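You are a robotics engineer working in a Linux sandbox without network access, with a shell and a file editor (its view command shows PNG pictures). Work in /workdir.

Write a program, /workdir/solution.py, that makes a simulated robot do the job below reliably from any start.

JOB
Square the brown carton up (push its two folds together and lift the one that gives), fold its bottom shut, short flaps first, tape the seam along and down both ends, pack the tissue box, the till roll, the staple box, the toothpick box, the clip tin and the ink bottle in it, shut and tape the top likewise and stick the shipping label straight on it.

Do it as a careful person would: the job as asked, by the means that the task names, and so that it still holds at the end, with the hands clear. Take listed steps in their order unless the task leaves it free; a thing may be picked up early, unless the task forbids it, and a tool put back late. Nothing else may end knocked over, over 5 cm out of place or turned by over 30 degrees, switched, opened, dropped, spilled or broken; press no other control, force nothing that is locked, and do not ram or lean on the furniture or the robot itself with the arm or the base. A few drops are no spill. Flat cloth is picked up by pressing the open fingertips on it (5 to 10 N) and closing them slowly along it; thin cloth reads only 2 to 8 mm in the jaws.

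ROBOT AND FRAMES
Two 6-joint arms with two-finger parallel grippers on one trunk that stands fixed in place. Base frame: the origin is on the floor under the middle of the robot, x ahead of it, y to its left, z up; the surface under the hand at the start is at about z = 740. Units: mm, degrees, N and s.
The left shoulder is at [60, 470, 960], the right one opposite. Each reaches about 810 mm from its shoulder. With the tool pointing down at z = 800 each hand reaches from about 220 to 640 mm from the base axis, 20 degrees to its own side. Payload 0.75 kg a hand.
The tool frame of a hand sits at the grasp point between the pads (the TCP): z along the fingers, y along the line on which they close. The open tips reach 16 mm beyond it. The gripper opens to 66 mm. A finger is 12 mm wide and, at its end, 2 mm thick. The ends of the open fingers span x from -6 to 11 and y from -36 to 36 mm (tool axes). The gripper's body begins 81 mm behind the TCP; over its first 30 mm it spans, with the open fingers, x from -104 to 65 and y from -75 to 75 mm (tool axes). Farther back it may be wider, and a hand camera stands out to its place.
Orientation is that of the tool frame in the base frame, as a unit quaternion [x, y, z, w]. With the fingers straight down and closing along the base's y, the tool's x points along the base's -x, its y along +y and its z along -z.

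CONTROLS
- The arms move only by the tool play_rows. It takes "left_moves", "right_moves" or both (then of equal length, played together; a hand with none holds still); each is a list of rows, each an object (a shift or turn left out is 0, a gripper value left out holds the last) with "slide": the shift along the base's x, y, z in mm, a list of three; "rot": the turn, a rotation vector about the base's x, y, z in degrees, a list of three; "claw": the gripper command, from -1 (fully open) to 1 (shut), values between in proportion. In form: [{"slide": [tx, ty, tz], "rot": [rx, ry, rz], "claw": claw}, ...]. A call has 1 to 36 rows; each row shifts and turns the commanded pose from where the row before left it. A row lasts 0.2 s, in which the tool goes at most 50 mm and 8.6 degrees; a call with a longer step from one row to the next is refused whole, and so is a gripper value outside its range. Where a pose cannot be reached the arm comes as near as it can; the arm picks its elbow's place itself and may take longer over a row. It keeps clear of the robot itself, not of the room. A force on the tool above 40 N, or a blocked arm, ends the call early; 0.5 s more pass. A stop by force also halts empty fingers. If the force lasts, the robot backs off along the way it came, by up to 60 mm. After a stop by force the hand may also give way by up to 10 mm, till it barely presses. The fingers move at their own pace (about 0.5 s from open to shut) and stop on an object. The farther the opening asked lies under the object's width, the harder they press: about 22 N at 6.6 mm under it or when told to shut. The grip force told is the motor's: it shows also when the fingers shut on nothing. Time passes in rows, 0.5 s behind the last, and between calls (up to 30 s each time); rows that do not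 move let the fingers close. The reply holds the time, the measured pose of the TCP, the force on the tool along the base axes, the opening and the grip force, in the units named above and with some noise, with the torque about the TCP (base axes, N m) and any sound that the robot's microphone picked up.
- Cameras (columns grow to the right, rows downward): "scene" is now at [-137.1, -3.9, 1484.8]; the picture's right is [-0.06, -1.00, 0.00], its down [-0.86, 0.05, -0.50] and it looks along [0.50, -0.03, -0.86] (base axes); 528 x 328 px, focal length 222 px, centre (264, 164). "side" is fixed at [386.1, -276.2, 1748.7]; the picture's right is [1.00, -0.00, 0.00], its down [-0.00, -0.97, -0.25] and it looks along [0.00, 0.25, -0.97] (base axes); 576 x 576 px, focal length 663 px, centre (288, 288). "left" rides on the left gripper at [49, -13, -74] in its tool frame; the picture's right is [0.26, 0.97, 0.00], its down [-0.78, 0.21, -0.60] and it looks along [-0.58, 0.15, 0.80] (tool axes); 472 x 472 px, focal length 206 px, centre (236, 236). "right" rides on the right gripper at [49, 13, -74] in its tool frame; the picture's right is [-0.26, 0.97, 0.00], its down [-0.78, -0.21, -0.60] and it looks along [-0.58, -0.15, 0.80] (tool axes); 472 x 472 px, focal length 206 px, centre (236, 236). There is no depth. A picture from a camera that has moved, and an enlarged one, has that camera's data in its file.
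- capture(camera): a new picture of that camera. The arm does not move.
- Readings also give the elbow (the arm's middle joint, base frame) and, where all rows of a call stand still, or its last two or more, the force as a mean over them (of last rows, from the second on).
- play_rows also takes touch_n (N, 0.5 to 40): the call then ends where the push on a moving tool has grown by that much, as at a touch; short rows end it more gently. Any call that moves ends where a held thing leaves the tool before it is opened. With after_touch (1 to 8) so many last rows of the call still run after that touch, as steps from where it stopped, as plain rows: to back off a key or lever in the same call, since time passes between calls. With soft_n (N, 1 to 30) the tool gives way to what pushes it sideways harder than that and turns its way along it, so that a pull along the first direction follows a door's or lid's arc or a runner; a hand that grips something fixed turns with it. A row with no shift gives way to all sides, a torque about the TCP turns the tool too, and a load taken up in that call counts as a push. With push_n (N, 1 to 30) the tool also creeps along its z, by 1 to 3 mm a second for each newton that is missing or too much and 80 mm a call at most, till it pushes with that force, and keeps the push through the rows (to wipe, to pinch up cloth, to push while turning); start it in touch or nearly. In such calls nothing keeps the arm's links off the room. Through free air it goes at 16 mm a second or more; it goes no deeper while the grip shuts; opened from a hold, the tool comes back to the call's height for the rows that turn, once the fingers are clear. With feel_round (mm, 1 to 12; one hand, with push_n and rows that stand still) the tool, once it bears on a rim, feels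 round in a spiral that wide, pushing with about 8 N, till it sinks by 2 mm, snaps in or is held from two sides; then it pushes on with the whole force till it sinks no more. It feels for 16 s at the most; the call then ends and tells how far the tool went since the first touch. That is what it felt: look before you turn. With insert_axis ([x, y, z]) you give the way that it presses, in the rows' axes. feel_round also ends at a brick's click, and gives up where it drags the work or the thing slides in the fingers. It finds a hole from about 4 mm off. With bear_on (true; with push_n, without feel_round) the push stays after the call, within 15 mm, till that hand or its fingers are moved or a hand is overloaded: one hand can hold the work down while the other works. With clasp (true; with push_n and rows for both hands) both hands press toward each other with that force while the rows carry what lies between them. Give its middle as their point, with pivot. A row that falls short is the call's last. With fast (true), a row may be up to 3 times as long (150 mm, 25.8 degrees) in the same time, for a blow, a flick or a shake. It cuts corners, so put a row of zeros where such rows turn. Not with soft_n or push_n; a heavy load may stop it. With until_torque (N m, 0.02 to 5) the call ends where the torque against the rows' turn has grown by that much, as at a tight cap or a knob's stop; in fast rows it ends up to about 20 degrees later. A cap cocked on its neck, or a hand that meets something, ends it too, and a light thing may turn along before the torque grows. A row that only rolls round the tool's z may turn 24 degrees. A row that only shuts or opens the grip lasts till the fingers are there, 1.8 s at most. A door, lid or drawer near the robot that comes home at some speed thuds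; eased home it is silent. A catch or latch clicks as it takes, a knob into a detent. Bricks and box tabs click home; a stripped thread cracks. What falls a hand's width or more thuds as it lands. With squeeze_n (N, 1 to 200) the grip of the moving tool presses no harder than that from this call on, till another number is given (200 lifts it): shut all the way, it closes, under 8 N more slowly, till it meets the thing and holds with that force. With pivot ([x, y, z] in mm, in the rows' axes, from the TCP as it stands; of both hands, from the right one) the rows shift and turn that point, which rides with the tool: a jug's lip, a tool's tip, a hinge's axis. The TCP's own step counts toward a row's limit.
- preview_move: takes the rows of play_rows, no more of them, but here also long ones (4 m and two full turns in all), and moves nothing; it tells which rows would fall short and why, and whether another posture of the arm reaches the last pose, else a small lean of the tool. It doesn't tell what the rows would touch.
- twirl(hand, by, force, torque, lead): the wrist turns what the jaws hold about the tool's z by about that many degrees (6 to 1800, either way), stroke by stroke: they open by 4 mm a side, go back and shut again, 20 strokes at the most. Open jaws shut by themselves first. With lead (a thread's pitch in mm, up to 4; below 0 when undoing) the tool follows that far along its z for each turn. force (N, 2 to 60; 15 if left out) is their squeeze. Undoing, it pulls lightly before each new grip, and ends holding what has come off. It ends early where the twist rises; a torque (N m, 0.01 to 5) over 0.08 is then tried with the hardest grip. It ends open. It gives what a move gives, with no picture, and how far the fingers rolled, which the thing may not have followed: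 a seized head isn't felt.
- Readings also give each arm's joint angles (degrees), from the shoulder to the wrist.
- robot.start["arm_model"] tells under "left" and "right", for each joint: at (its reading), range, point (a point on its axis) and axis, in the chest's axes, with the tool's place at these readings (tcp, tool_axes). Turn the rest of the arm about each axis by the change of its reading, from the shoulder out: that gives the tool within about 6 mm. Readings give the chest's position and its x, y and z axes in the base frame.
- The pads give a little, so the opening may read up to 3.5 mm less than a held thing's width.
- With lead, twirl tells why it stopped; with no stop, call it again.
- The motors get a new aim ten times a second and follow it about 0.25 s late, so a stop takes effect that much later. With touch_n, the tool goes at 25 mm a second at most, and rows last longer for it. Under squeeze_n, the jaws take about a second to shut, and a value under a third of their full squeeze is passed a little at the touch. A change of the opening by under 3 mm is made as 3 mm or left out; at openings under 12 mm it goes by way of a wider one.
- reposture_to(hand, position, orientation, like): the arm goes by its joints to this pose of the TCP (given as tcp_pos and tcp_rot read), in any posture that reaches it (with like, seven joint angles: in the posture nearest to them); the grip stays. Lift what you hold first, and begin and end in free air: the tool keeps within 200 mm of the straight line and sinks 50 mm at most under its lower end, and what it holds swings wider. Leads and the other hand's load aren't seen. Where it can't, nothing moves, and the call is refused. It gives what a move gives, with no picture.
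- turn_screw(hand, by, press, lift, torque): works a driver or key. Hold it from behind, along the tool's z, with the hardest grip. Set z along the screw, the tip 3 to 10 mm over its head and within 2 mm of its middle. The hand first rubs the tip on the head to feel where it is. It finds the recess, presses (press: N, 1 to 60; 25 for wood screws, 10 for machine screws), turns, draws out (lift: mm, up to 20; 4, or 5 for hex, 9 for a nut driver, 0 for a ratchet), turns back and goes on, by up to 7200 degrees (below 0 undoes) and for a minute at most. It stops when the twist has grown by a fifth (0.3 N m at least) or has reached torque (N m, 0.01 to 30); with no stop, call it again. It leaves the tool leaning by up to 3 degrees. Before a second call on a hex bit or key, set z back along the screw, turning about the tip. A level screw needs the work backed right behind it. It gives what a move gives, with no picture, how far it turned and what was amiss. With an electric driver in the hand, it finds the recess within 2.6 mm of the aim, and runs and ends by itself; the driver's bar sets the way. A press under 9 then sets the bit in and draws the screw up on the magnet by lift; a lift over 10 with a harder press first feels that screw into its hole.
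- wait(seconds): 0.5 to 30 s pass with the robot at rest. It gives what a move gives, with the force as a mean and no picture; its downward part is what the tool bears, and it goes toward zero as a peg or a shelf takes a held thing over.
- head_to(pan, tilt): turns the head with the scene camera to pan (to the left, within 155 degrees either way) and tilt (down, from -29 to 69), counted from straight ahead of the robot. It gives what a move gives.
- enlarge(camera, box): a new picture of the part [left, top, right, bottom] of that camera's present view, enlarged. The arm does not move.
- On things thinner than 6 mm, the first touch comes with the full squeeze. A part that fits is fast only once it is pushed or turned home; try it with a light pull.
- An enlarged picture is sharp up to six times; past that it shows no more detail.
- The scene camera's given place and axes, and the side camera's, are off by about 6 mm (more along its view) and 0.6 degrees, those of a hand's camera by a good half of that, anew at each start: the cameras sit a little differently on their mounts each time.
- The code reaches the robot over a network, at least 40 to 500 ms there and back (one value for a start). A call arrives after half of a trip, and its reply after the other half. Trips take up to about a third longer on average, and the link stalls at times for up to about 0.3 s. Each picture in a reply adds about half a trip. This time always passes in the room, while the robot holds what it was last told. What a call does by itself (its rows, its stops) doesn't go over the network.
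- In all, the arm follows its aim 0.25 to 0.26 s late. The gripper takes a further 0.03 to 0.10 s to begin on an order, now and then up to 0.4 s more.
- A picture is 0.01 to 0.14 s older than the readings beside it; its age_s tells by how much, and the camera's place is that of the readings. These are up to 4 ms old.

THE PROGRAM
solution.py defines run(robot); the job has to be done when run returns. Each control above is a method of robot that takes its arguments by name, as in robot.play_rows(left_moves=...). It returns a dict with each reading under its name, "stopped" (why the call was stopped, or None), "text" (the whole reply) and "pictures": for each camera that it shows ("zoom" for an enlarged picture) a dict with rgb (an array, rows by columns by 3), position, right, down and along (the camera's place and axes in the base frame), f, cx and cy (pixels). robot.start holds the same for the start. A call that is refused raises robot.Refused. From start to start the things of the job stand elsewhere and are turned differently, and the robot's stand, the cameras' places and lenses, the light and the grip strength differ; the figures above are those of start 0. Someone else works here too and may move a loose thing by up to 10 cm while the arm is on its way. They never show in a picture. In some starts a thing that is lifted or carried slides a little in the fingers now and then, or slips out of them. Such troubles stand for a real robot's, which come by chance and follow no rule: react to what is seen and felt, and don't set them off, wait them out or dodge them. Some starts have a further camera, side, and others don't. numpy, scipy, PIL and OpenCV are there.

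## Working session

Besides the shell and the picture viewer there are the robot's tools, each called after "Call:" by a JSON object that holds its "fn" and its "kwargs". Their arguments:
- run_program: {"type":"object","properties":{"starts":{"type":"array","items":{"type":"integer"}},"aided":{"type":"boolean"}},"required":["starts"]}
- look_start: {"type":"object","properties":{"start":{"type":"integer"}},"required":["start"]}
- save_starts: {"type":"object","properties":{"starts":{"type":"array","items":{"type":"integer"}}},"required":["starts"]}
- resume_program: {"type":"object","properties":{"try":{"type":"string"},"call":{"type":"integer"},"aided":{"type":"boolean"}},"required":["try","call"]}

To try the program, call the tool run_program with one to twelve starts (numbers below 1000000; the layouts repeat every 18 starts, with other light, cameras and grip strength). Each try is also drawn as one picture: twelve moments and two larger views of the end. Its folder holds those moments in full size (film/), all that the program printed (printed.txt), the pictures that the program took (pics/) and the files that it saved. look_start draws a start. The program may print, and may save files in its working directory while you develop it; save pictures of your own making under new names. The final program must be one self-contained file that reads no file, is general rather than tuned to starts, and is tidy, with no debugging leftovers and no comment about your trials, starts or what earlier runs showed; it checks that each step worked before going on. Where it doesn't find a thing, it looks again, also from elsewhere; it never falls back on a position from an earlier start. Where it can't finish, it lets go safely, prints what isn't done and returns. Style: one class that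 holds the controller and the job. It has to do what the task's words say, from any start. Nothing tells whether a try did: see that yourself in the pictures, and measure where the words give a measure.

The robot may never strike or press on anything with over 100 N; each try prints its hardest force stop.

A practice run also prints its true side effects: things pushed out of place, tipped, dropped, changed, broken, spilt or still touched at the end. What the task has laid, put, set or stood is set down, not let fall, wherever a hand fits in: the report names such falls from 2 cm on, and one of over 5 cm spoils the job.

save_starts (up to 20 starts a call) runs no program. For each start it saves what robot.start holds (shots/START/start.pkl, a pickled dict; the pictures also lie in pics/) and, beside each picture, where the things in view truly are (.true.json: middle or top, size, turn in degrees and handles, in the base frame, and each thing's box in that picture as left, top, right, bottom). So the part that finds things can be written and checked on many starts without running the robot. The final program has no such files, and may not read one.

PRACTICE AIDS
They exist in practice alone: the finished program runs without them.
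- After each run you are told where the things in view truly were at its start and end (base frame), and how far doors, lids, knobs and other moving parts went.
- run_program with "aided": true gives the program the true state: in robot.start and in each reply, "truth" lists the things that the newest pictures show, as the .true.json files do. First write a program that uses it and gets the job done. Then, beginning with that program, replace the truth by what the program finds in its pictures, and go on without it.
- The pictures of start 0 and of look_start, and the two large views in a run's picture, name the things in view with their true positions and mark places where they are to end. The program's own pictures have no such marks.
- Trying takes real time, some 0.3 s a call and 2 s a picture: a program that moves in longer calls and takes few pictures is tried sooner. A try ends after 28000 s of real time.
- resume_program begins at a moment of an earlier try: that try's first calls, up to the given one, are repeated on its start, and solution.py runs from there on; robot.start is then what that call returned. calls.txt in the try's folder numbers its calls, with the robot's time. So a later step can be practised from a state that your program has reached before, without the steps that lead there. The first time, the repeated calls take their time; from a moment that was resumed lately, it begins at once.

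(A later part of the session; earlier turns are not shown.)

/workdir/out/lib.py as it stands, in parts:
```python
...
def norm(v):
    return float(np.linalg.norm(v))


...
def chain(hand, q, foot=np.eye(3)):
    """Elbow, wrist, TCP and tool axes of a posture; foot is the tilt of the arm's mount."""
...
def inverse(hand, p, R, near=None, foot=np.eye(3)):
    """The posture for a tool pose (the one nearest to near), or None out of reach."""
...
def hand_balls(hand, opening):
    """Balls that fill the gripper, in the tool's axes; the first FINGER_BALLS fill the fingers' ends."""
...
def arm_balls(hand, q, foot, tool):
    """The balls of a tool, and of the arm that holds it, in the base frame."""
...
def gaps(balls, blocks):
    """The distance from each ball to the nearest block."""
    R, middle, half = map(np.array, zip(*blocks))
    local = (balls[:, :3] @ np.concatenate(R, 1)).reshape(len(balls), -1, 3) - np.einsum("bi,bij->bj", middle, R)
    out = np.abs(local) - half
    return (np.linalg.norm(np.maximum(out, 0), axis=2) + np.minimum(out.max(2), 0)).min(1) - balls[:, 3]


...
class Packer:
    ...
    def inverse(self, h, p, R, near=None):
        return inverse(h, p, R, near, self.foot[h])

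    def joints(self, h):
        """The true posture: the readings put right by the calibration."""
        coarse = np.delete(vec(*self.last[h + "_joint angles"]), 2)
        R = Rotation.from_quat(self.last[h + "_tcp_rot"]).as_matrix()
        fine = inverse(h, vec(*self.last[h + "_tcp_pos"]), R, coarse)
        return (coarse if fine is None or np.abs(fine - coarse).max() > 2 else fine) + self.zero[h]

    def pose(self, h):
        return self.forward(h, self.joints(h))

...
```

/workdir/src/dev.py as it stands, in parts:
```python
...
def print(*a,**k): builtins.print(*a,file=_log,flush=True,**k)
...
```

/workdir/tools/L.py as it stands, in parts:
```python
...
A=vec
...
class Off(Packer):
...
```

```bash
cd /workdir && cat src/7_tape.py
```

```text
    # ---- taping ----

    def taping(self, along, across, up, lean):
        """The gun's pose with its roller at a place by the seam and its handle leaning ahead."""
        u, v, _ = self.box.R.T
        R = axes(v, Z * sin(lean) - u * cos(lean))
        return self.on_top(along, across, up) - R @ ROLLER, R

    def hold_flap(self):
        """The left hand holds the near flap down, out of the gun's way; tells at what angle to hold the gun."""
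        self.go("right", self.astride(55, 80), 66)
        self.settle("right", within=3)
        self.make_sure("carton", self.find_box)
        self.press_flaps(55)
        self.find_box()
        guns = [self.taping(*step[:4]) for step in sum(sum(TAPING, ()), PASSING) + CUTTING[:4]]
        ways = [(-angle / 4, [holding_gun(*gun, angle, 15) for gun in guns], angle) for angle in range(-55, -19, 5)]
        angle = self.choose("right", "tape the seam", ways, touching=("carton",), others=[PARK], opening=22)
        beside = [self.posture["right"]] + [self.inverse("right", *holding_gun(*gun, angle, 15)) for gun in guns[::2]]
        self.things["taping"], ways = [block for gun in guns for block in gun_blocks(*gun)], []
        for off, tilt, roll in product(range(20, 71, 10), range(40, 66, 5), range(0, 360, 15)):
            pose = tip_at(self.on_top(-30, -54, 3), self.box.R @ Rz(off) @ leaning(X, tilt, Y) @ Rz(roll))
            if abs(pose[1][2, 1]) < cos(tilt) - 0.08:
                ways.append((off / 10 + tilt / 5, [pose] * len(beside), pose))
        pose = self.choose("left", "hold the carton", ways, want=15, opening=6, touching=("carton",), others=beside)
        del self.things["taping"]
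        self.go("left", moved(pose, 30 * Z), 6)
        self.settle("left", within=2)
        self.move("left", *pose, step=8)
        self.push["left"] = -13 * Z
        self.stay("left")
        self.leave_seam("right")
        return angle

    def leave_seam(self, h):
        if self.push[h].any():
            self.ease(h)
            self.move(h, *backed(moved(self.goal[h], 25 * Z), 30))

    def raising(self, place, tilts, *grasp):
        """The tool poses that hold the lying gun by its handle and raise it on its nose."""
        p, R = vec(*place[:2], TABLE + 37), Rz(place[2])
        return [holding_gun(p + R @ (NOSE - Ry(rise) @ NOSE), R @ Ry(rise), 90 - rise - tilt, *grasp)
                for rise, tilt in zip(range(0, 61, 10), np.linspace(*tilts, 7))]

    def carry_gun(self, p, R):
        """Takes the tool to have this pose in the gun's axes."""
        self.held["right"], self.point["right"] = carried(GUN_BALLS, -p @ R, R.T), (ROLLER - p) @ R
        self.load["right"], self.grasp = (GUN_WEIGHT * Z, (GUN_MIDDLE - p) @ R), (p, R)

    def holding(self, p, G, give=0.0):
        """The tool pose that has the held gun at p, G, if it gives by some degrees in the jaws."""
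        return p + G @ (GRIP + Rz(give) @ (self.grasp[0] - GRIP)), G @ Rz(give) @ self.grasp[1]

    def pinch(self):
        """Where the jaws hold the gun, in its axes, and the fingers' angle to its handle."""
        return self.grasp[0] + 3 * self.grasp[1][:, 2], -heading(self.grasp[1][::2, 2])

    def find_grasp(self):
        """Looks how the gun sits in the hand."""
        (tcp, R), (p, S) = self.pose("right"), self.grasp

        def gun(x):
            G = R @ S.T @ turn(x[3:])
            return tcp + R @ S.T @ (GRIP - p) + G @ (x[:3] - GRIP), G

        view = self.zoom(gun(np.zeros(6))[0], 150)
        for guesses in (np.outer((-4, 0, 4), np.eye(6)[5]), product((-20, 0, 20), [0], [0], (-14, 0, 14), range(-30, 31, 10), [0])):
            quality, x, _ = self.locate("tape gun", view, lambda x: posed(GUN, *gun(x)), guesses, (4, 3, 3, 3, 3, 2))
            if quality > 0.45:
                p, G = gun(x)
                return self.carry_gun((tcp - p) @ G, G.T @ R)
        raise Trouble("the tape gun is not in the hand")

    def hang_gun(self, tilts, angle=0):
        """Tilts the hand step by step till the gun's weight has swung it to an angle to the fingers."""
        ways = []
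        for x, spin in product((400, 460, 520), (0, 20, 35, 50)):
            poses = [(vec(x, np.clip(self.gun[1], -560, -480), 1080), Rz(spin) @ leaning(X, tilt, Y)) for tilt in tilts]
            ways.append((spin / 10 + norm(poses[0][0] - self.goal["right"][0]) / 20, poses, poses))
        for tilt, pose in zip(tilts, self.choose("right", "hang the gun", ways, touching=("table", "gun board", "sheet"))):
            self.move("right", *pose, step=15, swing=3)
            at, now = self.pinch()
            self.carry_gun(*tip_at(at, Ry(np.clip(now + tilt, -30, 30) - now - tilt) @ self.grasp[1], (0, 0, 3)))
            self.find_grasp()
            if self.pinch()[1] < angle + 2:
                break

    def take_gun(self, angle):
        if "tape gun" not in self.things:
            self.park("right")
        self.find_gun()
        ways = []
        for tilts in product((0, 10, 20), (15, 30)):
            poses = self.raising(self.gun, tilts)
            poses.append(moved(poses[-1], (-30, 0, 70)))
            ways.append((sum(tilts) / 5, poses, poses))
        poses = self.choose("right", "the tape gun", ways, opening=60, touching=("tape gun", "table", "gun board"))
        self.go("right", backed(poses[0], 50), 60)
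        self.settle("right", within=3)
        self.make_sure("tape gun", self.find_gun)
        self.move("right", *poses[0], step=12)
        self.settle("right")
        if not 17 < self.grip("right", 0, 200) < 26:
            self.grip("right", 60)
            self.move("right", *backed(poses[0], 70))
            raise Moved("the fingers miss the tape gun's handle")
        del self.things["tape gun"]
        self.carry_gun(*holding_gun(np.zeros(3), np.eye(3), 15))
        self.follow({"right": poses[1:]}, step=14)
        self.hang_gun(range(18 - angle, 49 - angle, 5), angle)
        self.hang_gun([-angle])

    def put_gun_back(self):
        self.hang_gun([-15])
        (ahead, _, high), angle = self.pinch()[0] - GRIP, self.pinch()[1]
        poses = self.raising(self.gun_home, (10, 30 - angle), -ahead, high - 7)[::-1]
        self.move("right", *moved(poses[0], 25 * Z), step=15, swing=3)
        self.settle("right", within=3)
        self.unload("right")
        self.follow({"right": poses}, step=10, swing=3, hold=1)
        self.grip("right", 60)
        self.move("right", *backed(poses[-1], 70), step=15)

    def reaching(self, along, across, up, lean):
        """As taping, but the handle leans farther ahead where the arm would be stretched."""
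        while lean < 40 and slack(self.inverse("right", *self.holding(*self.taping(along, across, up, lean)))) < 8:
            lean += 2
        return self.taping(along, across, up, lean)

    def pass_gun(self, steps):
        self.follow({"right": [self.holding(*self.reaching(*step)) for step in steps]}, step=18)

    def roll(self, along, across, up, lean, ahead=0, down=0):
        """Rolls the gun to a place, pushing ahead or down, and looks where it has got to; tells what was heard."""
        push, (p, G) = vec(ahead, 0, -down), self.reaching(along, across, up, lean)
        self.push["right"], give = self.box.R @ push, -ahead * cos(lean - 8) * 1.6
        more = 90 - heading(self.grasp[1][:, 1]) if self.give and not give else give - self.give
        pose = self.holding(p + self.box.R @ (self.felt * (push != 0) + self.steer), G, more)
        if self.move("right", *pose, step=5 if push.any() else 8, swing=1.2 if push.any() else 2):
            raise Moved("the tape gun was stopped")
        heard = str(self.last.get("heard"))
        behind = (pose[0] + pose[1] @ self.point["right"] - self.tip("right")) @ self.box.R - self.steer
        self.steer, self.give = np.clip(self.steer + 0.6 * behind, -15, 15) * (push == 0), give
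        self.find_grasp()
        off = (self.tip("right") - self.on_top(along, across, up)) @ self.box.R * (push != 0)
        if norm(off) > 25:
            raise Moved("the roller has slipped off the carton")
        self.felt = np.clip(off, -8, 8)
        return heard

    def lay_tape(self, steps):
        """Rolls the gun along. Where no tape is heard to unroll, it presses as hard as the grip bears and tries to either side."""
        def unrolls(step, firm, aside):
            return "rip" in self.roll(*np.multiply(step, (1, 1, 1, 1, firm, firm)) + (0, aside, 0, 0, 0, 0))

        laid, firm = steps[0][:3] if unrolls(steps[0], 0.55, 0) else np.inf, 1
        for step in steps:
            for harder, aside in ((0, 0), (0.3, 0), (0.3, 0), (0, 5), (0, -5)):
                strain = math.degrees(math.acos(self.grasp[1][1, 1]))
                firm = np.clip(firm + (harder if strain < 7 else -0.15 * (strain > 8.5)), 0.6, 1.6)
                laid = step[:3] if unrolls(step, firm, aside) else laid
                if norm(np.subtract(step[:3], laid)) < 24:
                    break
            if norm(np.subtract(step[:3], laid)) > 45:
                raise Moved("no tape comes off the gun")

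    def tape_seam(self):
        """Rolls the tape up the left end, along the seam and down the right end, and cuts it."""
        self.go("right", self.holding(*self.taping(*PASSING[0])))
        for steps in (PASSING[1:3], PASSING[3:]):
            self.settle("right", within=2)
            self.find_grasp()
            self.pass_gun(steps)
        self.settle("right", within=1)
        self.find_grasp()
        self.felt, self.steer, self.give = np.zeros(3), np.zeros(3), 0
        for free, laying in TAPING:
            for step in free:
                self.roll(*step)
            self.lay_tape(laying)
        for step in CUTTING:
            if self.roll(*step).endswith("snap"):
                break
        self.expect(90, 90, 90, 90)

    def lift_gun(self):
        """Takes the gun off the carton and past its right end."""
        along = (self.tip("right") - self.box.middle) @ self.box.R[:, 0]
        self.ease("right")
        if along > LONG:
            self.follow({"right": [moved(self.goal["right"], self.box.R @ by) for by in ((35, 0, 10), (80, 0, 60))]})
        else:
            self.pass_gun(PASSING[-2::-1] if along < -LONG else ((along, 0, 80, 15), PASSING[0]))

    def bare_length(self):
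        """How many mm of the seam and of the ends' upper parts show no tape."""
        bare = 0
        for out in (0, -1, 1):
            if out:
                h, marks = HANDS[out > 0], [self.on_top(out * (LONG + BOARD), 0, -down) for down in range(12, 47, 2)]
                view = self.glance(h, self.on_top(out * 220, -40, 90), marks[-1])
                self.park(h)
            else:
                view, marks = self.zoom(self.on_top(0, 0), 130), [self.on_top(along, 0) for along in range(-100, 101, 2)]
            across = np.array(marks)[:, None] + np.outer(range(-40, 41, 2), self.box.R[:, 1])
            shades = np.log(sample(view.rgb, project(view, across)) + 3)
            contrast = np.linalg.norm(shades[:, 12:29].mean(1) - shades[:, np.r_[:5, -5:0]].mean(1), axis=1)
            self.note_tape(out, contrast, view, across)
            bare += 2 * (contrast < 0.07).sum()
        return bare

    def tape(self):
        for _ in range(4):
            with suppress(Moved):
                self.attempt(self.take_gun, self.hold_flap())
                self.find_box(self.box._replace(upper=(90, 90, 52, 90)))
                self.tape_seam()
            if len(self.held["right"]):
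                with suppress(Moved):
                    self.lift_gun()
                    self.leave_seam("left")
                    self.put_gun_back()
            self.leave_seam("left")
            self.park(*HANDS)
            self.find_gun()
            self.find_box(self.box._replace(upper=(50, 90, 50, 90)))
            if self.box.upper[BACK] > 75 and self.bare_length() < 10:
                return
        raise Trouble("the tape does not stay on the seam")
```

```bash
cd /workdir && grep -v "stops so far" runs/125_start57/log.txt | sed -n '/CHECKPOINT.*tape/,$p' | head -75 | cut -c1-140
```

```text
CHECKPOINT 398 tape t=755
[416] grip right 21.6 27.1
[419] grasp at [342 266 -58] lean 2 a=-30 pin [-10  -5  -2] wag [0 0] q=0.62 TRUE [344 268 -60]
[421] grasp at [339 286 -49] lean 2 a=-31 pin [-12  -5  -2] wag [0 0] q=0.65 TRUE [340 287 -49]
[423] grasp at [335 303 -37] lean 2 a=-31 pin [-13  -5  -2] wag [0 0] q=0.59 TRUE [335 303 -36]
[425] grasp at [334 311 -30] lean 1 a=-34 pin [-14  -3  -4] wag [0 0] q=0.58 TRUE [333 310 -29]
[427] grasp at [346 271 -57] lean 2 a=-51 pin [-14   0  -6] wag [0 0] q=0.63 TRUE [345 267 -57]
[429] grasp at [383  88 -84] lean -0 a=-55 pin [-12  -3  -5] wag [-1  1] q=0.67 TRUE [382  84 -82]
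[434] grasp at [133  10  77] lean 21 a=-55 pin [-15  -3  -4] wag [0 0] q=0.68 TRUE [133   8  79]
[438] grasp at [-138    9   74] lean 29 a=-55 pin [-16  -1  -2] wag [-1  0] q=0.69 TRUE [-139    6   74]
[443] grasp at [-140    0  -44] lean 8 a=-55 pin [-16  -2  -3] wag [0 0] q=0.62 TRUE [-141   -3  -43]
[445] -128 0 -41 6 0 0 at [-129    0  -41] lean 7 a=-56 pin [-16   0  -4] wag [ 0 -1] q=0.65 TRUE [-129   -3  -40] st [-1 -1  0] 
[447] -120.5 0 -41 6 1.65 0 at [-121    4  -41] lean 5 a=-55 pin [-18  -1  -5] wag [ 0 -3] q=0.62 TRUE [-121   -1  -39] st [ 0  0 -1] 
[449] -120.5 0 -41 6 3 0 at [-124    6  -45] lean 6 a=-54 pin [-22   1  -6] wag [-1 -7] q=0.64 TRUE [-125   -2  -39] st [ 0 -1 -2] rip
[451] -120.5 3 -30 6 3 0 at [-122    3  -29] lean 5 a=-54 pin [-21  -1  -7] wag [ 0 -7] q=0.66 TRUE [-122   -5  -24] st [ 0 -1 -2] 
[453] -120.5 3 -18 7 3 0 at [-123    0  -26] lean 6 a=-55 pin [-23   1  -8] wag [-1 -9] q=0.69 TRUE [-123   -9  -20] st [0 0 2] rip
[455] -120.5 3 -7 8 2.55 0 at [-122   -1   -8] lean 7 a=-55 pin [-20   0  -7] wag [-2 -9] q=0.69 TRUE [-122   -7   -4] st [0 0 4] 
[457] -126 0 -5 10 0 0 at [-131   -1   -7] lean 10 a=-55 pin [-21  -1  -5] wag [0 0] q=0.66 TRUE [-131   -6   -5] st [3 0 5] 
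[459] -128 8 68 26 0 0 at [-131    5   72] lean 26 a=-56 pin [-21   0  -4] wag [-1  0] q=0.69 TRUE [-132    1   74] st [5 0 2] 
[461] -90 8 68 18 0 0 at [-87  11  71] lean 18 a=-55 pin [-19  -2  -3] wag [0 0] q=0.68 TRUE [-87   7  72] st [ 4 -1  1] 
[463] -90 4 40 12 0 0 at [-91   5  43] lean 13 a=-55 pin [-20  -1  -3] wag [-1  0] q=0.75 TRUE [-91   2  44] st [ 3 -2 -1] 
[465] -90 0 17 8 0 0 at [-90   0  19] lean 8 a=-55 pin [-20  -1  -3] wag [0 0] q=0.71 TRUE [-91  -4  21] st [ 4 -1 -2] 
[467] -90 0 12 8 0 3.85 at [-89  -2   9] lean 7 a=-55 pin [-20  -3  -3] wag [-1  0] q=0.74 TRUE [-89  -7  10] st [4 0 0] rip
[469] -90 0 12 8 0 7 at [-89  -1   9] lean 8 a=-55 pin [-20  -2  -3] wag [0 0] q=0.75 TRUE [-90  -5  11] st [4 2 0] 
[471] -80 0 12 8 0 7 at [-88  -3   8] lean 10 a=-55 pin [-20  -1  -4] wag [0 0] q=0.75 TRUE [-88  -8  11] st [8 4 0] rip
[473] -56 0 12 8 0 7 at [-61  -5   9] lean 10 a=-55 pin [-20  -1  -4] wag [-1  0] q=0.72 TRUE [-61  -9  10] st [11  7  0] rip
[475] -31 0 12 8 0 7 at [-33   1   8] lean 10 a=-55 pin [-20  -1  -4] wag [0 0] q=0.67 TRUE [-34  -4  10] st [12  7  0] rip
[477] -6 0 12 8 0 7 at [-6 -2  9] lean 9 a=-55 pin [-19  -1  -4] wag [0 0] q=0.67 TRUE [-7 -6 10] st [13  7  0] rip
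[479] 19 0 12 8 0 7 at [20 -1  9] lean 9 a=-55 pin [-19  -2  -4] wag [0 0] q=0.68 TRUE [19 -4 10] st [12  8  0] rip
[481] 44 0 12 8 0 7 at [42  0 10] lean 10 a=-55 pin [-18  -2  -2] wag [0 0] q=0.68 TRUE [42 -2 11] st [13  7  0] rip
[483] 69 0 12 8 0 7 at [70  1 10] lean 9 a=-55 pin [-18  -3  -2] wag [-1  0] q=0.68 TRUE [70 -1 11] st [13  7  0] rip
[485] 94 0 12 8 0 7 at [94  0 10] lean 10 a=-55 pin [-17  -3  -2] wag [-1  0] q=0.68 TRUE [95 -1 11] st [12  7  0] rip
[487] 94 0 16 8 0 0 at [105   9  20] lean 8 a=-55 pin [-17  -4  -3] wag [-1  0] q=0.69 TRUE [105   7  21] st [ 6  1 -2] 
[489] 106 0 26 25 0 0 at [102   4  30] lean 26 a=-55 pin [-18  -3  -3] wag [-1  0] q=0.68 TRUE [102   1  31] st [ 8 -1 -5] 
[491] 122 0 22 55 0 0 at [123  12  39] lean 58 a=-56 pin [-18  -2  -4] wag [0 0] q=0.62 TRUE [123  11  39] st [  8  -9 -15] 
[493] 134 0 6 74 0 0 at [145   7  13] lean 77 a=-56 pin [-17  -2  -4] wag [0 0] q=0.63 TRUE [145   7  13] st [  2 -13 -15] 
[495] 132 0 -12 80 0 0 at [139   4  -9] lean 83 a=-56 pin [-17  -1  -5] wag [-1  0] q=0.63 TRUE [138   3  -8] st [ -2 -15 -15] 
[497] 120.5 0 -12 80 -2.475 0 at [121  -2  -4] lean 84 a=-55 pin [-16  -1  -5] wag [0 1] q=0.63 TRUE [120  -3  -3] st [  0 -13 -15] rip
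[499] 120.5 0 -12 80 -4.5 0 at [115  -7   4] lean 86 a=-56 pin [-18  -2  -4] wag [0 1] q=0.62 TRUE [116  -7   4] st [  0 -11 -15] 
[501] 120.5 0 -22 80 -4.5 0 at [112  -3   6] lean 88 a=-57 pin [-17  -1  -4] wag [ 0 -1] q=0.66 TRUE [113  -4   6] st [  0 -11 -15] rip
[503] 120.5 0 -32 80 -4.5 0 at [112  -3   6] lean 89 a=-59 pin [-16  -1  -4] wag [-1 -5] q=0.63 TRUE [113  -3   6] st [  0 -14 -15] 
[505] 120.5 0 -41 80 -4.5 0 at [112  -2   6] lean 87 a=-60 pin [-15  -1  -4] wag [-2 -9] q=0.63 TRUE [112  -3   6] st [  0 -15 -15] 
[507] 120.5 0 -41 65 -3 0 at [112   3   5] lean 75 a=-63 pin [-15  -1  -5] wag [ -6 -12] q=0.64 TRUE [111   2   6] st [  0 -15 -15] 
[509] 120.5 0 -41 52 -3 0 at [110   7   6] lean 60 a=-68 pin [-14  -1  -5] wag [ -5 -10] q=0.61 TRUE [110   6   6] st [  0 -15 -15] 
[511] 120.5 0 -41 45 -3 0 at [111   7   6] lean 51 a=-72 pin [-12  -2  -5] wag [-3 -6] q=0.57 TRUE [110   7   6] st [  0 -15 -15] 
CRASH RuntimeError('the right arm does not reach [ 349. -381. 1075.]') [('tape', 1786), ('tape_seam', 1751), ('roll', 2245), ('roll', 1708),
```

```bash
cd /workdir && grep -v "stops so far" runs/125_start62/log.txt | tail -36 | head -15 | cut -c1-150; ls runs/125_start66/film runs/125_start66/pics | tail -22
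```

```text
[742] grip right 21.7 29.9
[745] grasp at [298 194  57] lean -1 a=1 pin [ 3 -1  7] wag [0 2] q=0.54 TRUE [293 200  49]
[747] grasp at [297 194  57] lean -1 a=-4 pin [ 3 -1  6] wag [1 1] q=0.53 TRUE [294 200  49]
[749] grasp at [301 193  58] lean -2 a=-9 pin [ 3 -3  6] wag [1 3] q=0.53 TRUE [297 199  50]
[751] grasp at [303 195  60] lean -3 a=-14 pin [ 2 -6  6] wag [1 4] q=0.52 TRUE [300 202  53]
[753] grasp at [283 196  55] lean 0 a=-19 pin [-2 -7  5] wag [ 1 -1] q=0.51 TRUE [289 203  49]
[755] grasp at [321  29  -7] lean -0 a=-22 pin [-8 -4  5] wag [0 0] q=0.66
[759] grasp at [138  16  76] lean 20 a=-22 pin [-13  -3   3] wag [0 0] q=0.69
[761] grasp at [-140    7   75] lean 29 a=-22 pin [-13  -2   4] wag [0 0] q=0.67
[764] grasp at [-138    0  -44] lean 8 a=-22 pin [-15   0   4] wag [ 0 -1] q=0.67
[766] -128 0 -41 6 0 0 at [-123   -2  -39] lean 5 a=-22 pin [-13  -2   5] wag [-1  0] q=0.67 st [-2 -1  0] 
[768] -120.5 0 -41 6 1.65 0 at [-121    0  -41] lean 5 a=-23 pin [-13  -1   5] wag [-1 -2] q=0.70 st [ 0 -1  0] 
[770] -120.5 0 -41 6 3 0 at [-122    9  -42] lean 7 a=-21 pin [-14   0   5] wag [ 0 -6] q=0.68 st [ 0 -3  0] 
[772] -120.5 0 -41 6 3.9 0 at [-105    5  -38] lean 3 a=-21 pin [-14  -2   7] wag [ 0 -6] q=0.66 st [ 0 -6 -1] rip
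[774] -120.5 3 -30 6 3.9 0 at [-107    4  -34] lean 5 a=-21 pin [-14   1   4] wag [ 0 -7] q=0.67 st [ 0 -6  0] 
218_zoom.json
218_zoom.png
228_zoom.json
228_zoom.png
231_zoom.json
231_zoom.png
234_zoom.json
234_zoom.png
244_zoom.json
244_zoom.png
248_zoom.json
248_zoom.png
254_zoom.json
254_zoom.png
255_zoom.json
255_zoom.png
257_zoom.json
257_zoom.png
258_zoom.json
258_zoom.png
260_right.json
260_right.png
```

```bash
cd /workdir && ls runs/125_start66/film; tail -16 runs/125_start66/calls.txt | cut -c1-200; cat tools/mont.py; python3 tools/mont.py 2 1 runs/125_start66/pics/24[48]_zoom.png runs/125_start66/pics/25[457]_zoom.png runs/125_start66/pics/260_right.png
```

```text
00_0s.png
01_26s.png
02_47s.png
03_72s.png
04_94s.png
05_117s.png
06_150s.png
07_180s.png
08_228s.png
09_283s.png
10_334s.png
11_403s.png
209 377.0 s play_rows
210 377.9 s play_rows
211 378.1 s enlarge
212 380.7 s play_rows
213 381.6 s play_rows
214 383.3 s play_rows
215 388.0 s play_rows
216 389.9 s play_rows
217 390.1 s enlarge
218 391.3 s enlarge
219 392.5 s enlarge
220 393.7 s enlarge
221 396.7 s play_rows
222 396.9 s capture
223 399.5 s play_rows
224 403.0 s head_to
import sys,cv2,numpy as np
def mont(files,out,cols=2,scale=1.0,label=True):
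    ims=[]
    for f in files:
        im=cv2.imread(f) if isinstance(f,str) else f
        im=cv2.resize(im,None,fx=scale,fy=scale,interpolation=cv2.INTER_CUBIC if scale>1 else cv2.INTER_AREA)
        if label and isinstance(f,str): cv2.putText(im,f.split('/')[-1][:-4],(4,14),0,0.45,(0,255,255),1)
        ims.append(im)
    H=max(i.shape[0] for i in ims);W=max(i.shape[1] for i in ims)
    ims=[cv2.copyMakeBorder(i,0,H-i.shape[0],0,W-i.shape[1],0) for i in ims]
    while len(ims)%cols: ims.append(ims[0]*0)
    cv2.imwrite(out,np.vstack([np.hstack(ims[i:i+cols]) for i in range(0,len(ims),cols)]))
if __name__=='__main__':
    mont(sys.argv[3:],'out/m.png',int(sys.argv[1]),float(sys.argv[2]))
```

View /workdir/out/m.png

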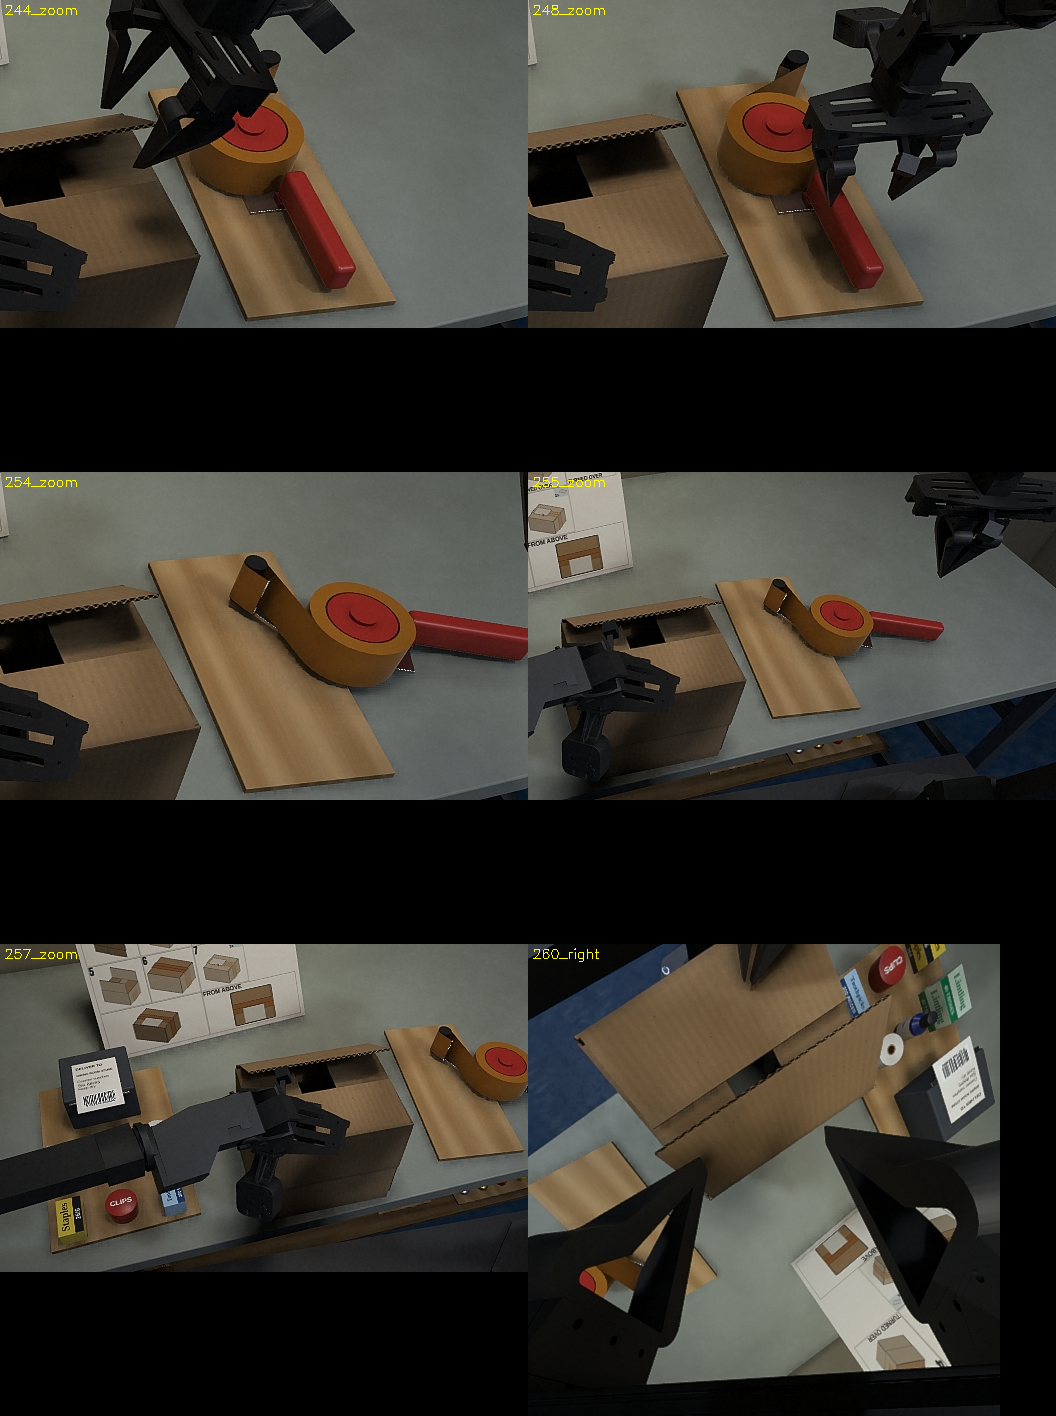

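```bash
cd /workdir && grep -v "stops so far" runs/125_start57/log.txt | sed -n '1,/CHECKPOINT.*tape/p' | grep -v release | cut -c1-140
```

```text
views 21 flat [458.  -33.3 -90.2]
CHECKPOINT 65 square_up t=96
[76] box L [ 327 -114  -89    1    0    0    0    0] q=0.55 off [ 5 -3  1 -1] err [-2 -2  0 -1  0  0  0  0] dz -1
prise 0.5 True ground 1.4
[107] th=135 span=143 | l e=[ 3 -2 -1] r=0 f=[-2 -2  7] op=24 | r e=[-3 -2  2] r=1 f=[ 4 -2  7] op=24
[118] box L [ 327 -107  -87    2    0    0    0    0] q=0.63x8 off [-68  17   2 -76] 
prise 2 True ground 1.5
[149] th=135 span=144 | l e=[3 2 5] r=1 f=[2 0 4] op=24 | r e=[-3 -3  3] r=0 f=[ 5 -3  8] op=24
[160] box L [ 327 -100  -86    1    0    0    0    0] q=0.63x8 off [-68  17   2 -77] err [  1 -23   0 -89   0   0   0   0] dz 61
[169] box L [ 328 -112  -87    1    0    0    0    0] q=0.60 off [ 6 -1  3  0] err [-1 -2  0 -1  0  0  0  0] dz -2
prise 0 True ground 1.3
[201] th=135 span=145 | l e=[2 1 0] r=0 f=[1 0 6] op=24 | r e=[-2 -5  1] r=1 f=[ 4 -2  6] op=23
[212] box L [ 327 -104  -86    1    0    0    0    0] q=0.64x8 off [-69  18   1 -77] err [  1 -23   0 -89   0   0   0   0] dz 61
[222] RESYNC left [-0.4 -0.1  0.3  1.9 -0.2 -2.4]
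prise 3 True ground 1.5
[254] th=135 span=139 | l e=[ 5 -4 -1] r=1 f=[ 5  1 -3] op=24 | r e=[-4 -2  2] r=0 f=[ 5 -2  8] op=24
[265] box L [ 324 -108  -87    2    0    0    0    0] q=0.64x8 off [-72  18   2 -76] 
prise 1 True ground 1.5
[303] th=135 span=146 | l e=[ 2 -2 -4] r=1 f=[ 6  1 -3] op=24 | r e=[-1  0  3] r=1 f=[ 3 -2  5] op=24
[314] box L [ 387 -124  -89   76    0    0    0    0] q=0.68x4 off [-9  1 -1 -2] err [-4 -2  0  0  0  0  0  0] dz -0
   [319] STOP stopped in row 2 (right hand): the held thing left the tool; the commanded pose is now the measured one
[319] RESYNC right [-0.2 -0.7  0.4 -0.3  0.1 -0.1]
[326] box U [ 382 -124  -75   70   -1    0    1    4] q=0.67x2 off [ 2 11  0 -6] err [-2 -2  0  0 -1  0  1  4] dz -1
CHECKPOINT 326 shut t=628
[328] RESYNC right [-0.1 -0.9  2.1  0.2 -1.4  0.7]
[341] box U [ 395 -130  -66   81   -1    1    1   20] q=0.64 off [15  5  9 -9] err [-2 -2  0  0  0  1  1  0] dz -1
[343] RESYNC right [ 0.7  0.7 -2.7 -0.7  2.6  0.2]
[356] box U [ 372 -134  -71   85   -2   29    0   20] q=0.66 off [-8  1  4 -5] err [-1 -2  0  0  0  7  1  0] dz -1
[357] RESYNC right [ 0.3 -0.4 -2.2 -0.3  2.6  0. ]
[359] RESYNC left [ 0.7  0.5  0.2 -1.9 -0.7  2.7]
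[361] box U [ 373 -134  -71   85   -2   23    0   20] q=0.62 off [ 0  0  0 -5] err [-1 -2  0  0  0  1  1  0] dz -1
[367] box U [ 372 -126  -71   88   -2  106    0   99] q=0.67 off [-1  7  0  2] err [-2 -1  0  0  0  4  1  9] dz -1
[369] RESYNC left [-0.4 -0.5  0.3  2.3  0.1 -2.6]
[382] box U [ 366 -133  -77   87   60   90   14   90] q=0.56x6 off [-6 -7 -6  0] err [-1 -2  0 -1  1  3  0  1] dz -3
[384] box U [ 356 -136  -83   89   62   90   35   85] q=0.66x6 off [-11  -3  -6   1] err [-2 -2  0  0  2  2  1 -3] dz -1
[386] box U [ 353 -138  -84   88   61   90   63   86] q=0.63x6 off [-2 -1 -1  0] err [-2 -2  0  0  0  2  1 -3] dz -1
[398] box U [ 354 -135  -86   89   44   89   45   86] q=0.70x16 off [ 1  3 -2  1] err [-3 -2  0  0  1  2  1 86] dz -1
CHECKPOINT 398 tape t=755
```

```bash
cd /workdir && cat tools/L.py; cat tools/lay.py | head -60
```

```text
import glob,pickle,json,sys,os,time
sys.path.insert(0,'/workdir/tools')
from mont import mont
_src=''.join(open(f).read() for f in sorted(glob.glob('/workdir/src/[0-9]*.py')))
open('/workdir/out/lib.py','w').write(_src)
exec(compile(_src,'/workdir/out/lib.py','exec'))
np.set_printoptions(precision=1,suppress=True,linewidth=200)
A=vec
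def bgr(v): return np.ascontiguousarray(np.clip(v.rgb if hasattr(v,'rgb') else v,0,255).astype(np.uint8)[:,:,::-1])
def dots(im,uv,col=(0,255,0),r=1):
    for q in np.reshape(uv,(-1,2)):
        if abs(q).max()<5000: cv2.circle(im,(int(round(q[0]*8)),int(round(q[1]*8))),int(r*8),col,-1,cv2.LINE_AA,3)
    return im
def V(t): return View(t[0].astype(np.float32),*t[1:])
def load(f): return pickle.load(open(f,'rb'))
def draw(im,view,solids,col=(0,255,0),clutter=((),()),step=5,k=1):
    m,n,o=seen_edges(view,solids,step,clutter); return dots(im,(project(view,placed(solids,m))+.5)*k-.5,col,.7)
def big(v,k): return cv2.resize(bgr(v),None,fx=k,fy=k,interpolation=cv2.INTER_CUBIC)
def tag(im,t): cv2.putText(im,str(t),(3,15),0,.5,(0,255,255)); return im
import zlib
class Off(Packer):
    def __init__(s,f):
        d=load(f); s.d=d; s.__dict__.update(pickle.loads(zlib.decompress(d['state']))); s.view=V(d['view']); s.args=d['args']
        if 'box' in s.__dict__: s.box=Box(*s.box)
        s.fits=[]; s.forms={k:Good(*v) for k,v in s.__dict__.get('forms',GOODS).items()}
    def zoom(s,*a): return s.view
    def see(s,*a): return s.view
    def views(s,*a): yield s.view
    def locate(s,name,view,shape,*a,**k):
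        r=super().locate(name,view,shape,*a,**k); s.fits.append((r[0],r[1],shape)); return r
    def pic(s,k=1):
        q,x,shape=max(s.fits,key=lambda f:f[0]); return tag(draw(big(s.view,k),s.view,shape(x),k=k),f'{q:.2f}')
def grid(ims,cols=3):
    h,w=max(i.shape[0] for i in ims),max(i.shape[1] for i in ims); o=np.zeros((h*-(-len(ims)//cols),w*cols,3),np.uint8)
    for k,i in enumerate(ims): o[k//cols*h:k//cols*h+i.shape[0],k%cols*w:k%cols*w+i.shape[1]]=i
    cv2.imwrite('/workdir/out/m.png',o)
exec(open('/workdir/tools/L.py').read())
import re,zlib
EDGE=[234,266,230,256,324,240,254,284,270,240,238,276,268,288,242,258,304,256]
def truth(n):
    K={}
    for f in sorted(glob.glob(f'/workdir/shots/{n}/pics/*.true.json')):
        d=json.load(open(f)); K|={t['name']:t for t in (d if isinstance(d,list) else d.get('things',d.get('truth')))}
    for f in sorted(glob.glob('/workdir/runs/*/d_*_gun.pkl')):
        if int(f.split('start')[1].split('/')[0])%18==n: return K|pickle.load(open(f,'rb'))['known']
    return K
HAVE=list(range(18))
class Dry(Packer):
    def __init__(s,n):
        class R: start=pickle.load(open(f'/workdir/shots/{n}/start.pkl','rb'))
        s.dry=False; super().__init__(R); s.dry=True; s.known=K=truth(n); s.jaw={h:66 for h in HANDS}; s.log=[]; s.no=n
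        for h in HANDS: s.posture[h]=PARK.copy(); s.goal[h]=s.forward(h,PARK)
        for f in sorted(glob.glob('/workdir/runs/1*/log.txt'))[::-1]:
            m=re.search(r'CHECKPOINT (\d+) square_up',open(f).read())
            if m and int(f.split('start')[1].split('/')[0])%18==n:
                d=pickle.loads(zlib.decompress(open(f.replace('log.txt',f'ck_{m[1]}.pkl'),'rb').read()))
                for k in 'things flat edge gun gun_home label goods'.split(): setattr(s,k,d[k])
                s.box=lying(*s.flat); return
        t=K.get('brown carton inside'); s.flat=A(*(t['top']+Rz(t['yaw'])[:,1]*45)[:2],t['yaw']) if t else A(*K['brown carton']['centre'][:2],K['brown carton']['yaw']); s.edge=EDGE[n]; s.box=lying(*s.flat)
        m=A(*s.flat[:2],0)+Rz(s.flat[2])[:,0]*80; s.things['sheet']=[standing(m[0]+330,m[1],0,(200,600,400))]
        at=lambda n:A(*K[n]['centre'][:2],K[n]['yaw'])
        s.gun=s.gun_home=at('red tape gun'); s.label=at('shipping label'); s.find_gun(); s.find_label()
        for a,b in(('gun board','tape gun board'),('goods board',)*2):
            if b in K: t=K[b]; s.things[a]=[(Rz(t['yaw']),A(*t['centre']),A(*t['size'])/2)]
        for g in GOODS: s.goods[g]=at(g); s.find_good(g)
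    def seek(s,name,near,*a): return A(*near[:3],0)
    def look_closer(s,*a): return np.zeros(4)
    def find_held_label(s,*a): return 0,0
    def see(s,c): return View(np.zeros((9,9,3),np.float32),A(0,0,0),np.eye(3),9,A(4,4))
    def zoom(s,*a): return s.see(0)
    def dump(s,*a,**k): pass
    def joints(s,h): return s.posture[h] if s.dry else super().joints(h)
    def opening(s,h): return s.jaw[h]
    def play(s,postures,jaws=None,hold=0,**o):
        s.jaw.update({h:o or s.width for h,o in (jaws or {}).items()})
        for k in range(len(next(iter(postures.values())))):
            for h in postures: s.posture[h]=postures[h][k]
            s.log.append((dict(s.posture),dict(s.jaw),{h:s.balls(h) for h in HANDS}))
        for h in postures: s.goal[h]=s.forward(h,s.posture[h])
    def slide_flat(s,p): f=s.flat; super().slide_flat(p); s.note+=f' slide{np.round(s.flat-f).astype(int)}'
    def span(s): return max(super().span(),371) if s.tip('right')[2]<760 else super().span()
    note=''; width=2
    def report(s,tag='',skip=('carton','tape gun','table',*GOODS)):
        o=f'{s.no:2d} {tag}'
        for h in HANDS:
            qs=[l[0][h] for l in s.log]; k=int(np.argmin([min(margin(q),q[2]-24,abs(q[4])) for q in qs])); q=qs[k]
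            B=[l[2][h] for l in s.log]
            c=min((gaps(np.vstack([x[16:] for x in B]),bs).min(),nm[:7]) for nm,bs in s.things.items() if nm not in skip)
            o+=f' | {h[0]} sl {min(margin(q),q[2]-24,abs(q[4])):3.0f} cl {c[0]:3.0f} {c[1]:7s}'
        d=[apart(*(l[2][h] for h in HANDS)) for l in s.log]
        print(' '.join(o.split()),f'arms {min(d):.0f}',s.note); s.log=[]; s.note=''
    def find_box(s,*a,**k): s.things['carton']=panels(s.box)
    def find_grasp(s): pass
    def bare_length(s):
        import io,contextlib
        with contextlib.redirect_stdout(io.StringIO()): super().bare_length()
```

```bash
cd /workdir && cat > /tmp/a.py <<'EOF'
exec(open('/workdir/tools/L.py').read())
for f in sorted(glob.glob('runs/125_start57/v_04[89]*held.pkl')):
    s=Off(f); h='right'; q=s.joints(h); cmd=inverse(h,*s.aim[h],q-s.zero[h])
    print(f[-13:-9],'q',q,'post-q',s.posture[h]-q,'cmd-read',cmd-(q-s.zero[h]))
print(s.zero,s.trim)
print(chain(h,q)[:3])
EOF
python3 /tmp/a.py
```

```text
0481 q [ 61.2 -13.4  96.8 -44.3  62.9  69.6] post-q [-0.1 -0.4  0.9 -1.9  0.2  0.1] cmd-read [-0.1 -0.2  0.2  0.5  1.1 -0.7]
0483 q [ 57.9 -16.9  99.9 -42.4  61.3  66.5] post-q [-0.  -0.6  1.1 -2.   0.1  0.2] cmd-read [-0.  -0.3  0.4  0.3  0.9 -0.7]
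0485 q [ 53.6 -21.  103.3 -39.1  58.5  61.8] post-q [ 0.1 -0.6  1.  -2.1  0.   0.5] cmd-read [ 0.2 -0.3  0.4  0.2  0.9 -0.4]
0487 q [ 54.2 -21.  102.2 -41.5  59.9  61.7] post-q [ 0.2 -0.2  0.8 -0.3 -0.   0.6] cmd-read [ 0.6 -0.1 -1.6 -0.4  0.5  0. ]
0489 q [ 30.1 -34.7 114.3 -10.3  42.2  42.7] post-q [ 0.6 -1.1  1.6 -2.3 -0.   1. ] cmd-read [ 0.6 -1.3 -0.  -0.6  0.   0.9]
0491 q [-29.2 -31.7 134.8  78.4  61.4 -34.3] post-q [-0.3 -1.5  1.7 -2.9 -0.3 -0.9] cmd-read [-0.3 -0.4  0.3  0.8  0.8 -0.1]
0493 q [-46.4  -7.9 144.8  91.2  80.4 -58.4] post-q [-0.2 -0.7  0.9 -3.1 -0.9 -1.5] cmd-read [-0.2  0.3 -0.1  0.   0.7 -0.4]
0495 q [-47.6   3.8 147.7  93.7  84.2 -68.3] post-q [-0.6 -0.4  0.9 -2.9 -0.7 -2.2] cmd-read [-0.5  0.6  0.2 -0.3  1.1 -1.1]
0497 q [-45.8   2.3 150.7  95.3  84.3 -68.5] post-q [-0.4 -0.2  0.8 -2.1 -1.  -2.8] cmd-read [ 0.7 -0.3  0.3 -0.3  0.7 -0.9]
0499 q [-45.1   2.8 150.4  95.3  84.4 -66.9] post-q [-0.9 -0.2  0.5 -2.4 -1.  -3.7] cmd-read [ 0.7  0.6 -0.7 -1.5  1.  -0.6]
{'left': array([-1.5, -0.1,  0.5,  5. , -1.4,  2.1]), 'right': array([-0.2, -0. ,  0.6, -0.7,  0.8,  2.5])} {'left': array([-0.2, -0.8,  0.1,  0.6, -0.4, -0.7]), 'right': array([ 0.2,  1.1, -0.8,  1.1,  0.8, -1. ])}
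(array([ 112.7, -522.9, 1256.7]), array([ 208.2, -618.8,  989. ]), array([ 366.3, -497.1,  980. ]))
```

```bash
cd /workdir && cat > /tmp/a.py <<'EOF'
exec(open('/workdir/tools/L.py').read())
for run in sorted(glob.glob('runs/125_start*')):
    last=None;o=[]
    for f in sorted(glob.glob(run+'/v_*held.pkl')):
        s=Off(f); h='left'
        if not s.push[h].any(): continue
        e=(s.pose(h)[0]-s.goal[h][0])@s.box.R
        n=int(f[-13:-9])
        if last is None or norm(e-last)>3 or n-ln>30: o.append(f"{'| ' if last is None or n-ln>30 else ''}{n}:{np.round(e).astype(int)}"+(f" F{np.round(A(*s.last['left_wrist_force'])@s.box.R).astype(int)}" if last is None or n-ln>30 else '')); last=e
        ln=n
    print(run[-2:],' '.join(' '.join(o).split()))
EOF
python3 /tmp/a.py; grep -v "stops so far" runs/125_start62/log.txt | tail -44 | head -9 | cut -c1-150
```

```text
55 | 212:[ 0 -3 -1] F[-6 0 18] | 338:[-1 -3 -1] F[-4 -1 17] 364:[ 0 -6 -1] | 792:[-2 -2 -2] F[ 6 1 16]
56 | 229:[-2 -2 0] F[ 9 0 14] | 667:[-2 1 -1] F[5 0 9]
57 | 419:[ 0 0 -3] F[-3 0 16]
58 | 226:[-2 0 2] F[10 3 19] | 730:[ 0 -2 5] F[-2 0 17]
61 | 212:[-1 3 0] F[-7 -2 20] | 700:[-1 2 0] F[ 5 0 11]
62 | 227:[ 1 -1 2] F[ 4 1 19] | 745:[0 1 2] F[-3 1 9] | 837:[-11 -4 -47] F[ 0 -1 2]
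66 
69 | 212:[ 1 -1 -1] F[-1 0 20] | 717:[-2 1 0] F[ 3 0 11]
83 | 211:[-3 -1 1] F[-4 0 10] 294:[-4 1 1] | 777:[1 2 1] F[ 1 0 10]
85 | 230:[-2 0 -1] F[-2 0 17] | 858:[-1 -1 -1] F[-8 -2 20]
[708] box U [ 369 -207  -84   90   61   89   36   83] q=0.64x6 off [-10  -5  -6   0] err [ 0 -1  0  0  1  1  0 -4] dz -0
[710] box U [ 369 -207  -85   90   61   90   62   83] q=0.65x6 off [0 0 0 0] err [ 0 -1  0  0  0  2  1 -5] dz -0
[710] release | l e=[-2 -4  1] r=1 f=[3 7 1] op=3
[716] release | l e=[-3  0 -5] r=1 f=[-2  7  5] op=16
[722] box U [ 369 -206  -85   90   44   88   43   86] q=0.68x16 off [-1  1 -1  0] err [ 0 -1  0  0  1  2  0 86] dz -0
CHECKPOINT 722 tape t=1162
[727] box U [ 376 -207  -82   90   86   90   90   87] q=0.66 off [ 8 -1  3  0] err [-1 -2  0 -1 -4  1  0 -3] dz 0
   [733] TEXT left hand out of reach, approached as far as the arm can: row 1 (row 1: the arm would meet the robot's body; short by 36.0 mm and 4.0 de
[742] grip right 21.7 29.9
```

```bash
cd /workdir && grep -H "TEXT" runs/11[0-9]_start*/log.txt runs/12*_start*/log.txt | grep -v "stops so far" | sed 's/runs.//; s/.log.txt//; s/out of reach, approached as far as the arm can//' | cut -c1-170 | head -30; cat > /tmp/a.py <<'EOF'
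exec(open('/workdir/tools/L.py').read())
for run in sorted(glob.glob('runs/125_start*')+glob.glob('runs/113_start*')):
    fs=sorted(glob.glob(run+'/v_*held.pkl')); fs=[f for f in fs if int(f[-13:-9])>600]
    if not fs: continue
    s=Off(fs[0]); h='left'; q=s.joints(h); cmd=inverse(h,*s.aim[h],q-s.zero[h]); T=hand_balls(h,6)
    g=gaps(arm_balls(h,cmd,np.eye(3),T),s.things['trunk']); k=g.argmin()
    print(run[-2:],'true %.0f cmd %.0f'%(gaps(arm_balls(h,q,s.foot[h],T),s.things['trunk']).min(),g[k]),k,len(T),arm_balls(h,cmd,np.eye(3),T)[k],q)
EOF
python3 /tmp/a.py
```

```text
113_start68:   [730] TEXT left hand : row 1 (row 1: the arm would meet the robot's body; short by 19.0 mm and 2.0 degrees)
113_start70:   [93] TEXT left hand : row 3 (row 3: the arm would meet the robot's body; short by 6.0 mm and 0.0 degrees)
113_start70:   [102] TEXT left hand : row 4 (row 4: the arm would meet the robot's body; short by 5.0 mm and 0.0 degrees)
113_start71:   [770] TEXT left hand : row 1 (row 1: the arm would meet the robot's body; short by 9.0 mm and 1.0 degrees)
113_start72:   [642] TEXT left hand : row 1 (row 1: the arm would meet the robot's body; short by 12.0 mm and 1.0 degrees)
125_start56:   [656] TEXT left hand : row 1 (row 1: the arm would meet the robot's body; short by 18.0 mm and 2.0 degrees)
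125_start61:   [689] TEXT left hand : row 1 (row 1: the arm would meet the robot's body; short by 23.0 mm and 3.0 degrees)
125_start62:   [74] TEXT left hand : row 4 (row 4: the arm would meet the robot's body; short by 5.0 mm and 0.0 degrees)
125_start62:   [733] TEXT left hand : row 1 (row 1: the arm would meet the robot's body; short by 36.0 mm and 4.0 degrees)
125_start69:   [708] TEXT left hand : row 1 (row 1: the arm would meet the robot's body; short by 15.0 mm and 2.0 degrees)
125_start83:   [764] TEXT left hand : row 1 (row 1: the arm would meet the robot's body; short by 33.0 mm and 3.0 degrees)
59 true 46 cmd 18 41 46 [ 221.9 -135.8  833.    14. ] [ 76.6  57.2  52.1 -57.3  37.6  76.1]
68 true 15 cmd -10 40 46 [177.2 -94.3 851.7  29. ] [ 75.   52.3  59.9 -47.1  30.8 -87.3]
71 true 17 cmd 7 40 46 [ 166.6 -100.2  869.3   29. ] [ 75.2  51.3  61.2 -46.1  29.6 -88.1]
72 true 14 cmd -5 40 46 [ 175.  -103.1  856.9   29. ] [ 74.8  52.8  58.7 -46.6  31.4 -87.4]
55 true 53 cmd 41 24 46 [222.6 -95.4 876.5  13. ] [ 73.8  54.4  50.2 -23.3  41.1 -52.1]
56 true 14 cmd 4 40 46 [ 157.  -100.1  865.6   29. ] [ 75.5  52.6  59.2 -48.2  32.4 -85.6]
58 true 91 cmd 77 31 46 [ 270.6 -152.2  873.8   13. ] [ 69.9  54.4  57.5 -52.   24.   63.6]
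61 true 16 cmd -14 40 46 [182.5 -95.8 848.1  29. ] [ 73.8  53.9  56.6 -45.4  31.9 -89.8]
62 true 15 cmd -15 40 46 [ 162.4 -108.5  847.1   29. ] [ 76.1  54.4  55.5 -49.3  35.9 -83.6]
69 true 16 cmd 1 40 46 [ 167.3 -119.5  863.    29. ] [ 75.9  55.7  52.4 -46.4  37.6 -85.6]
83 true 15 cmd -20 40 46 [182.6 -87.4 842.   29. ] [ 74.3  52.8  58.8 -46.2  29.5 -90.3]
85 true 17 cmd -5 40 46 [198.9 -99.2 855.3  29. ] [ 72.7  54.4  55.2 -42.2  31.1 -92.9]
```

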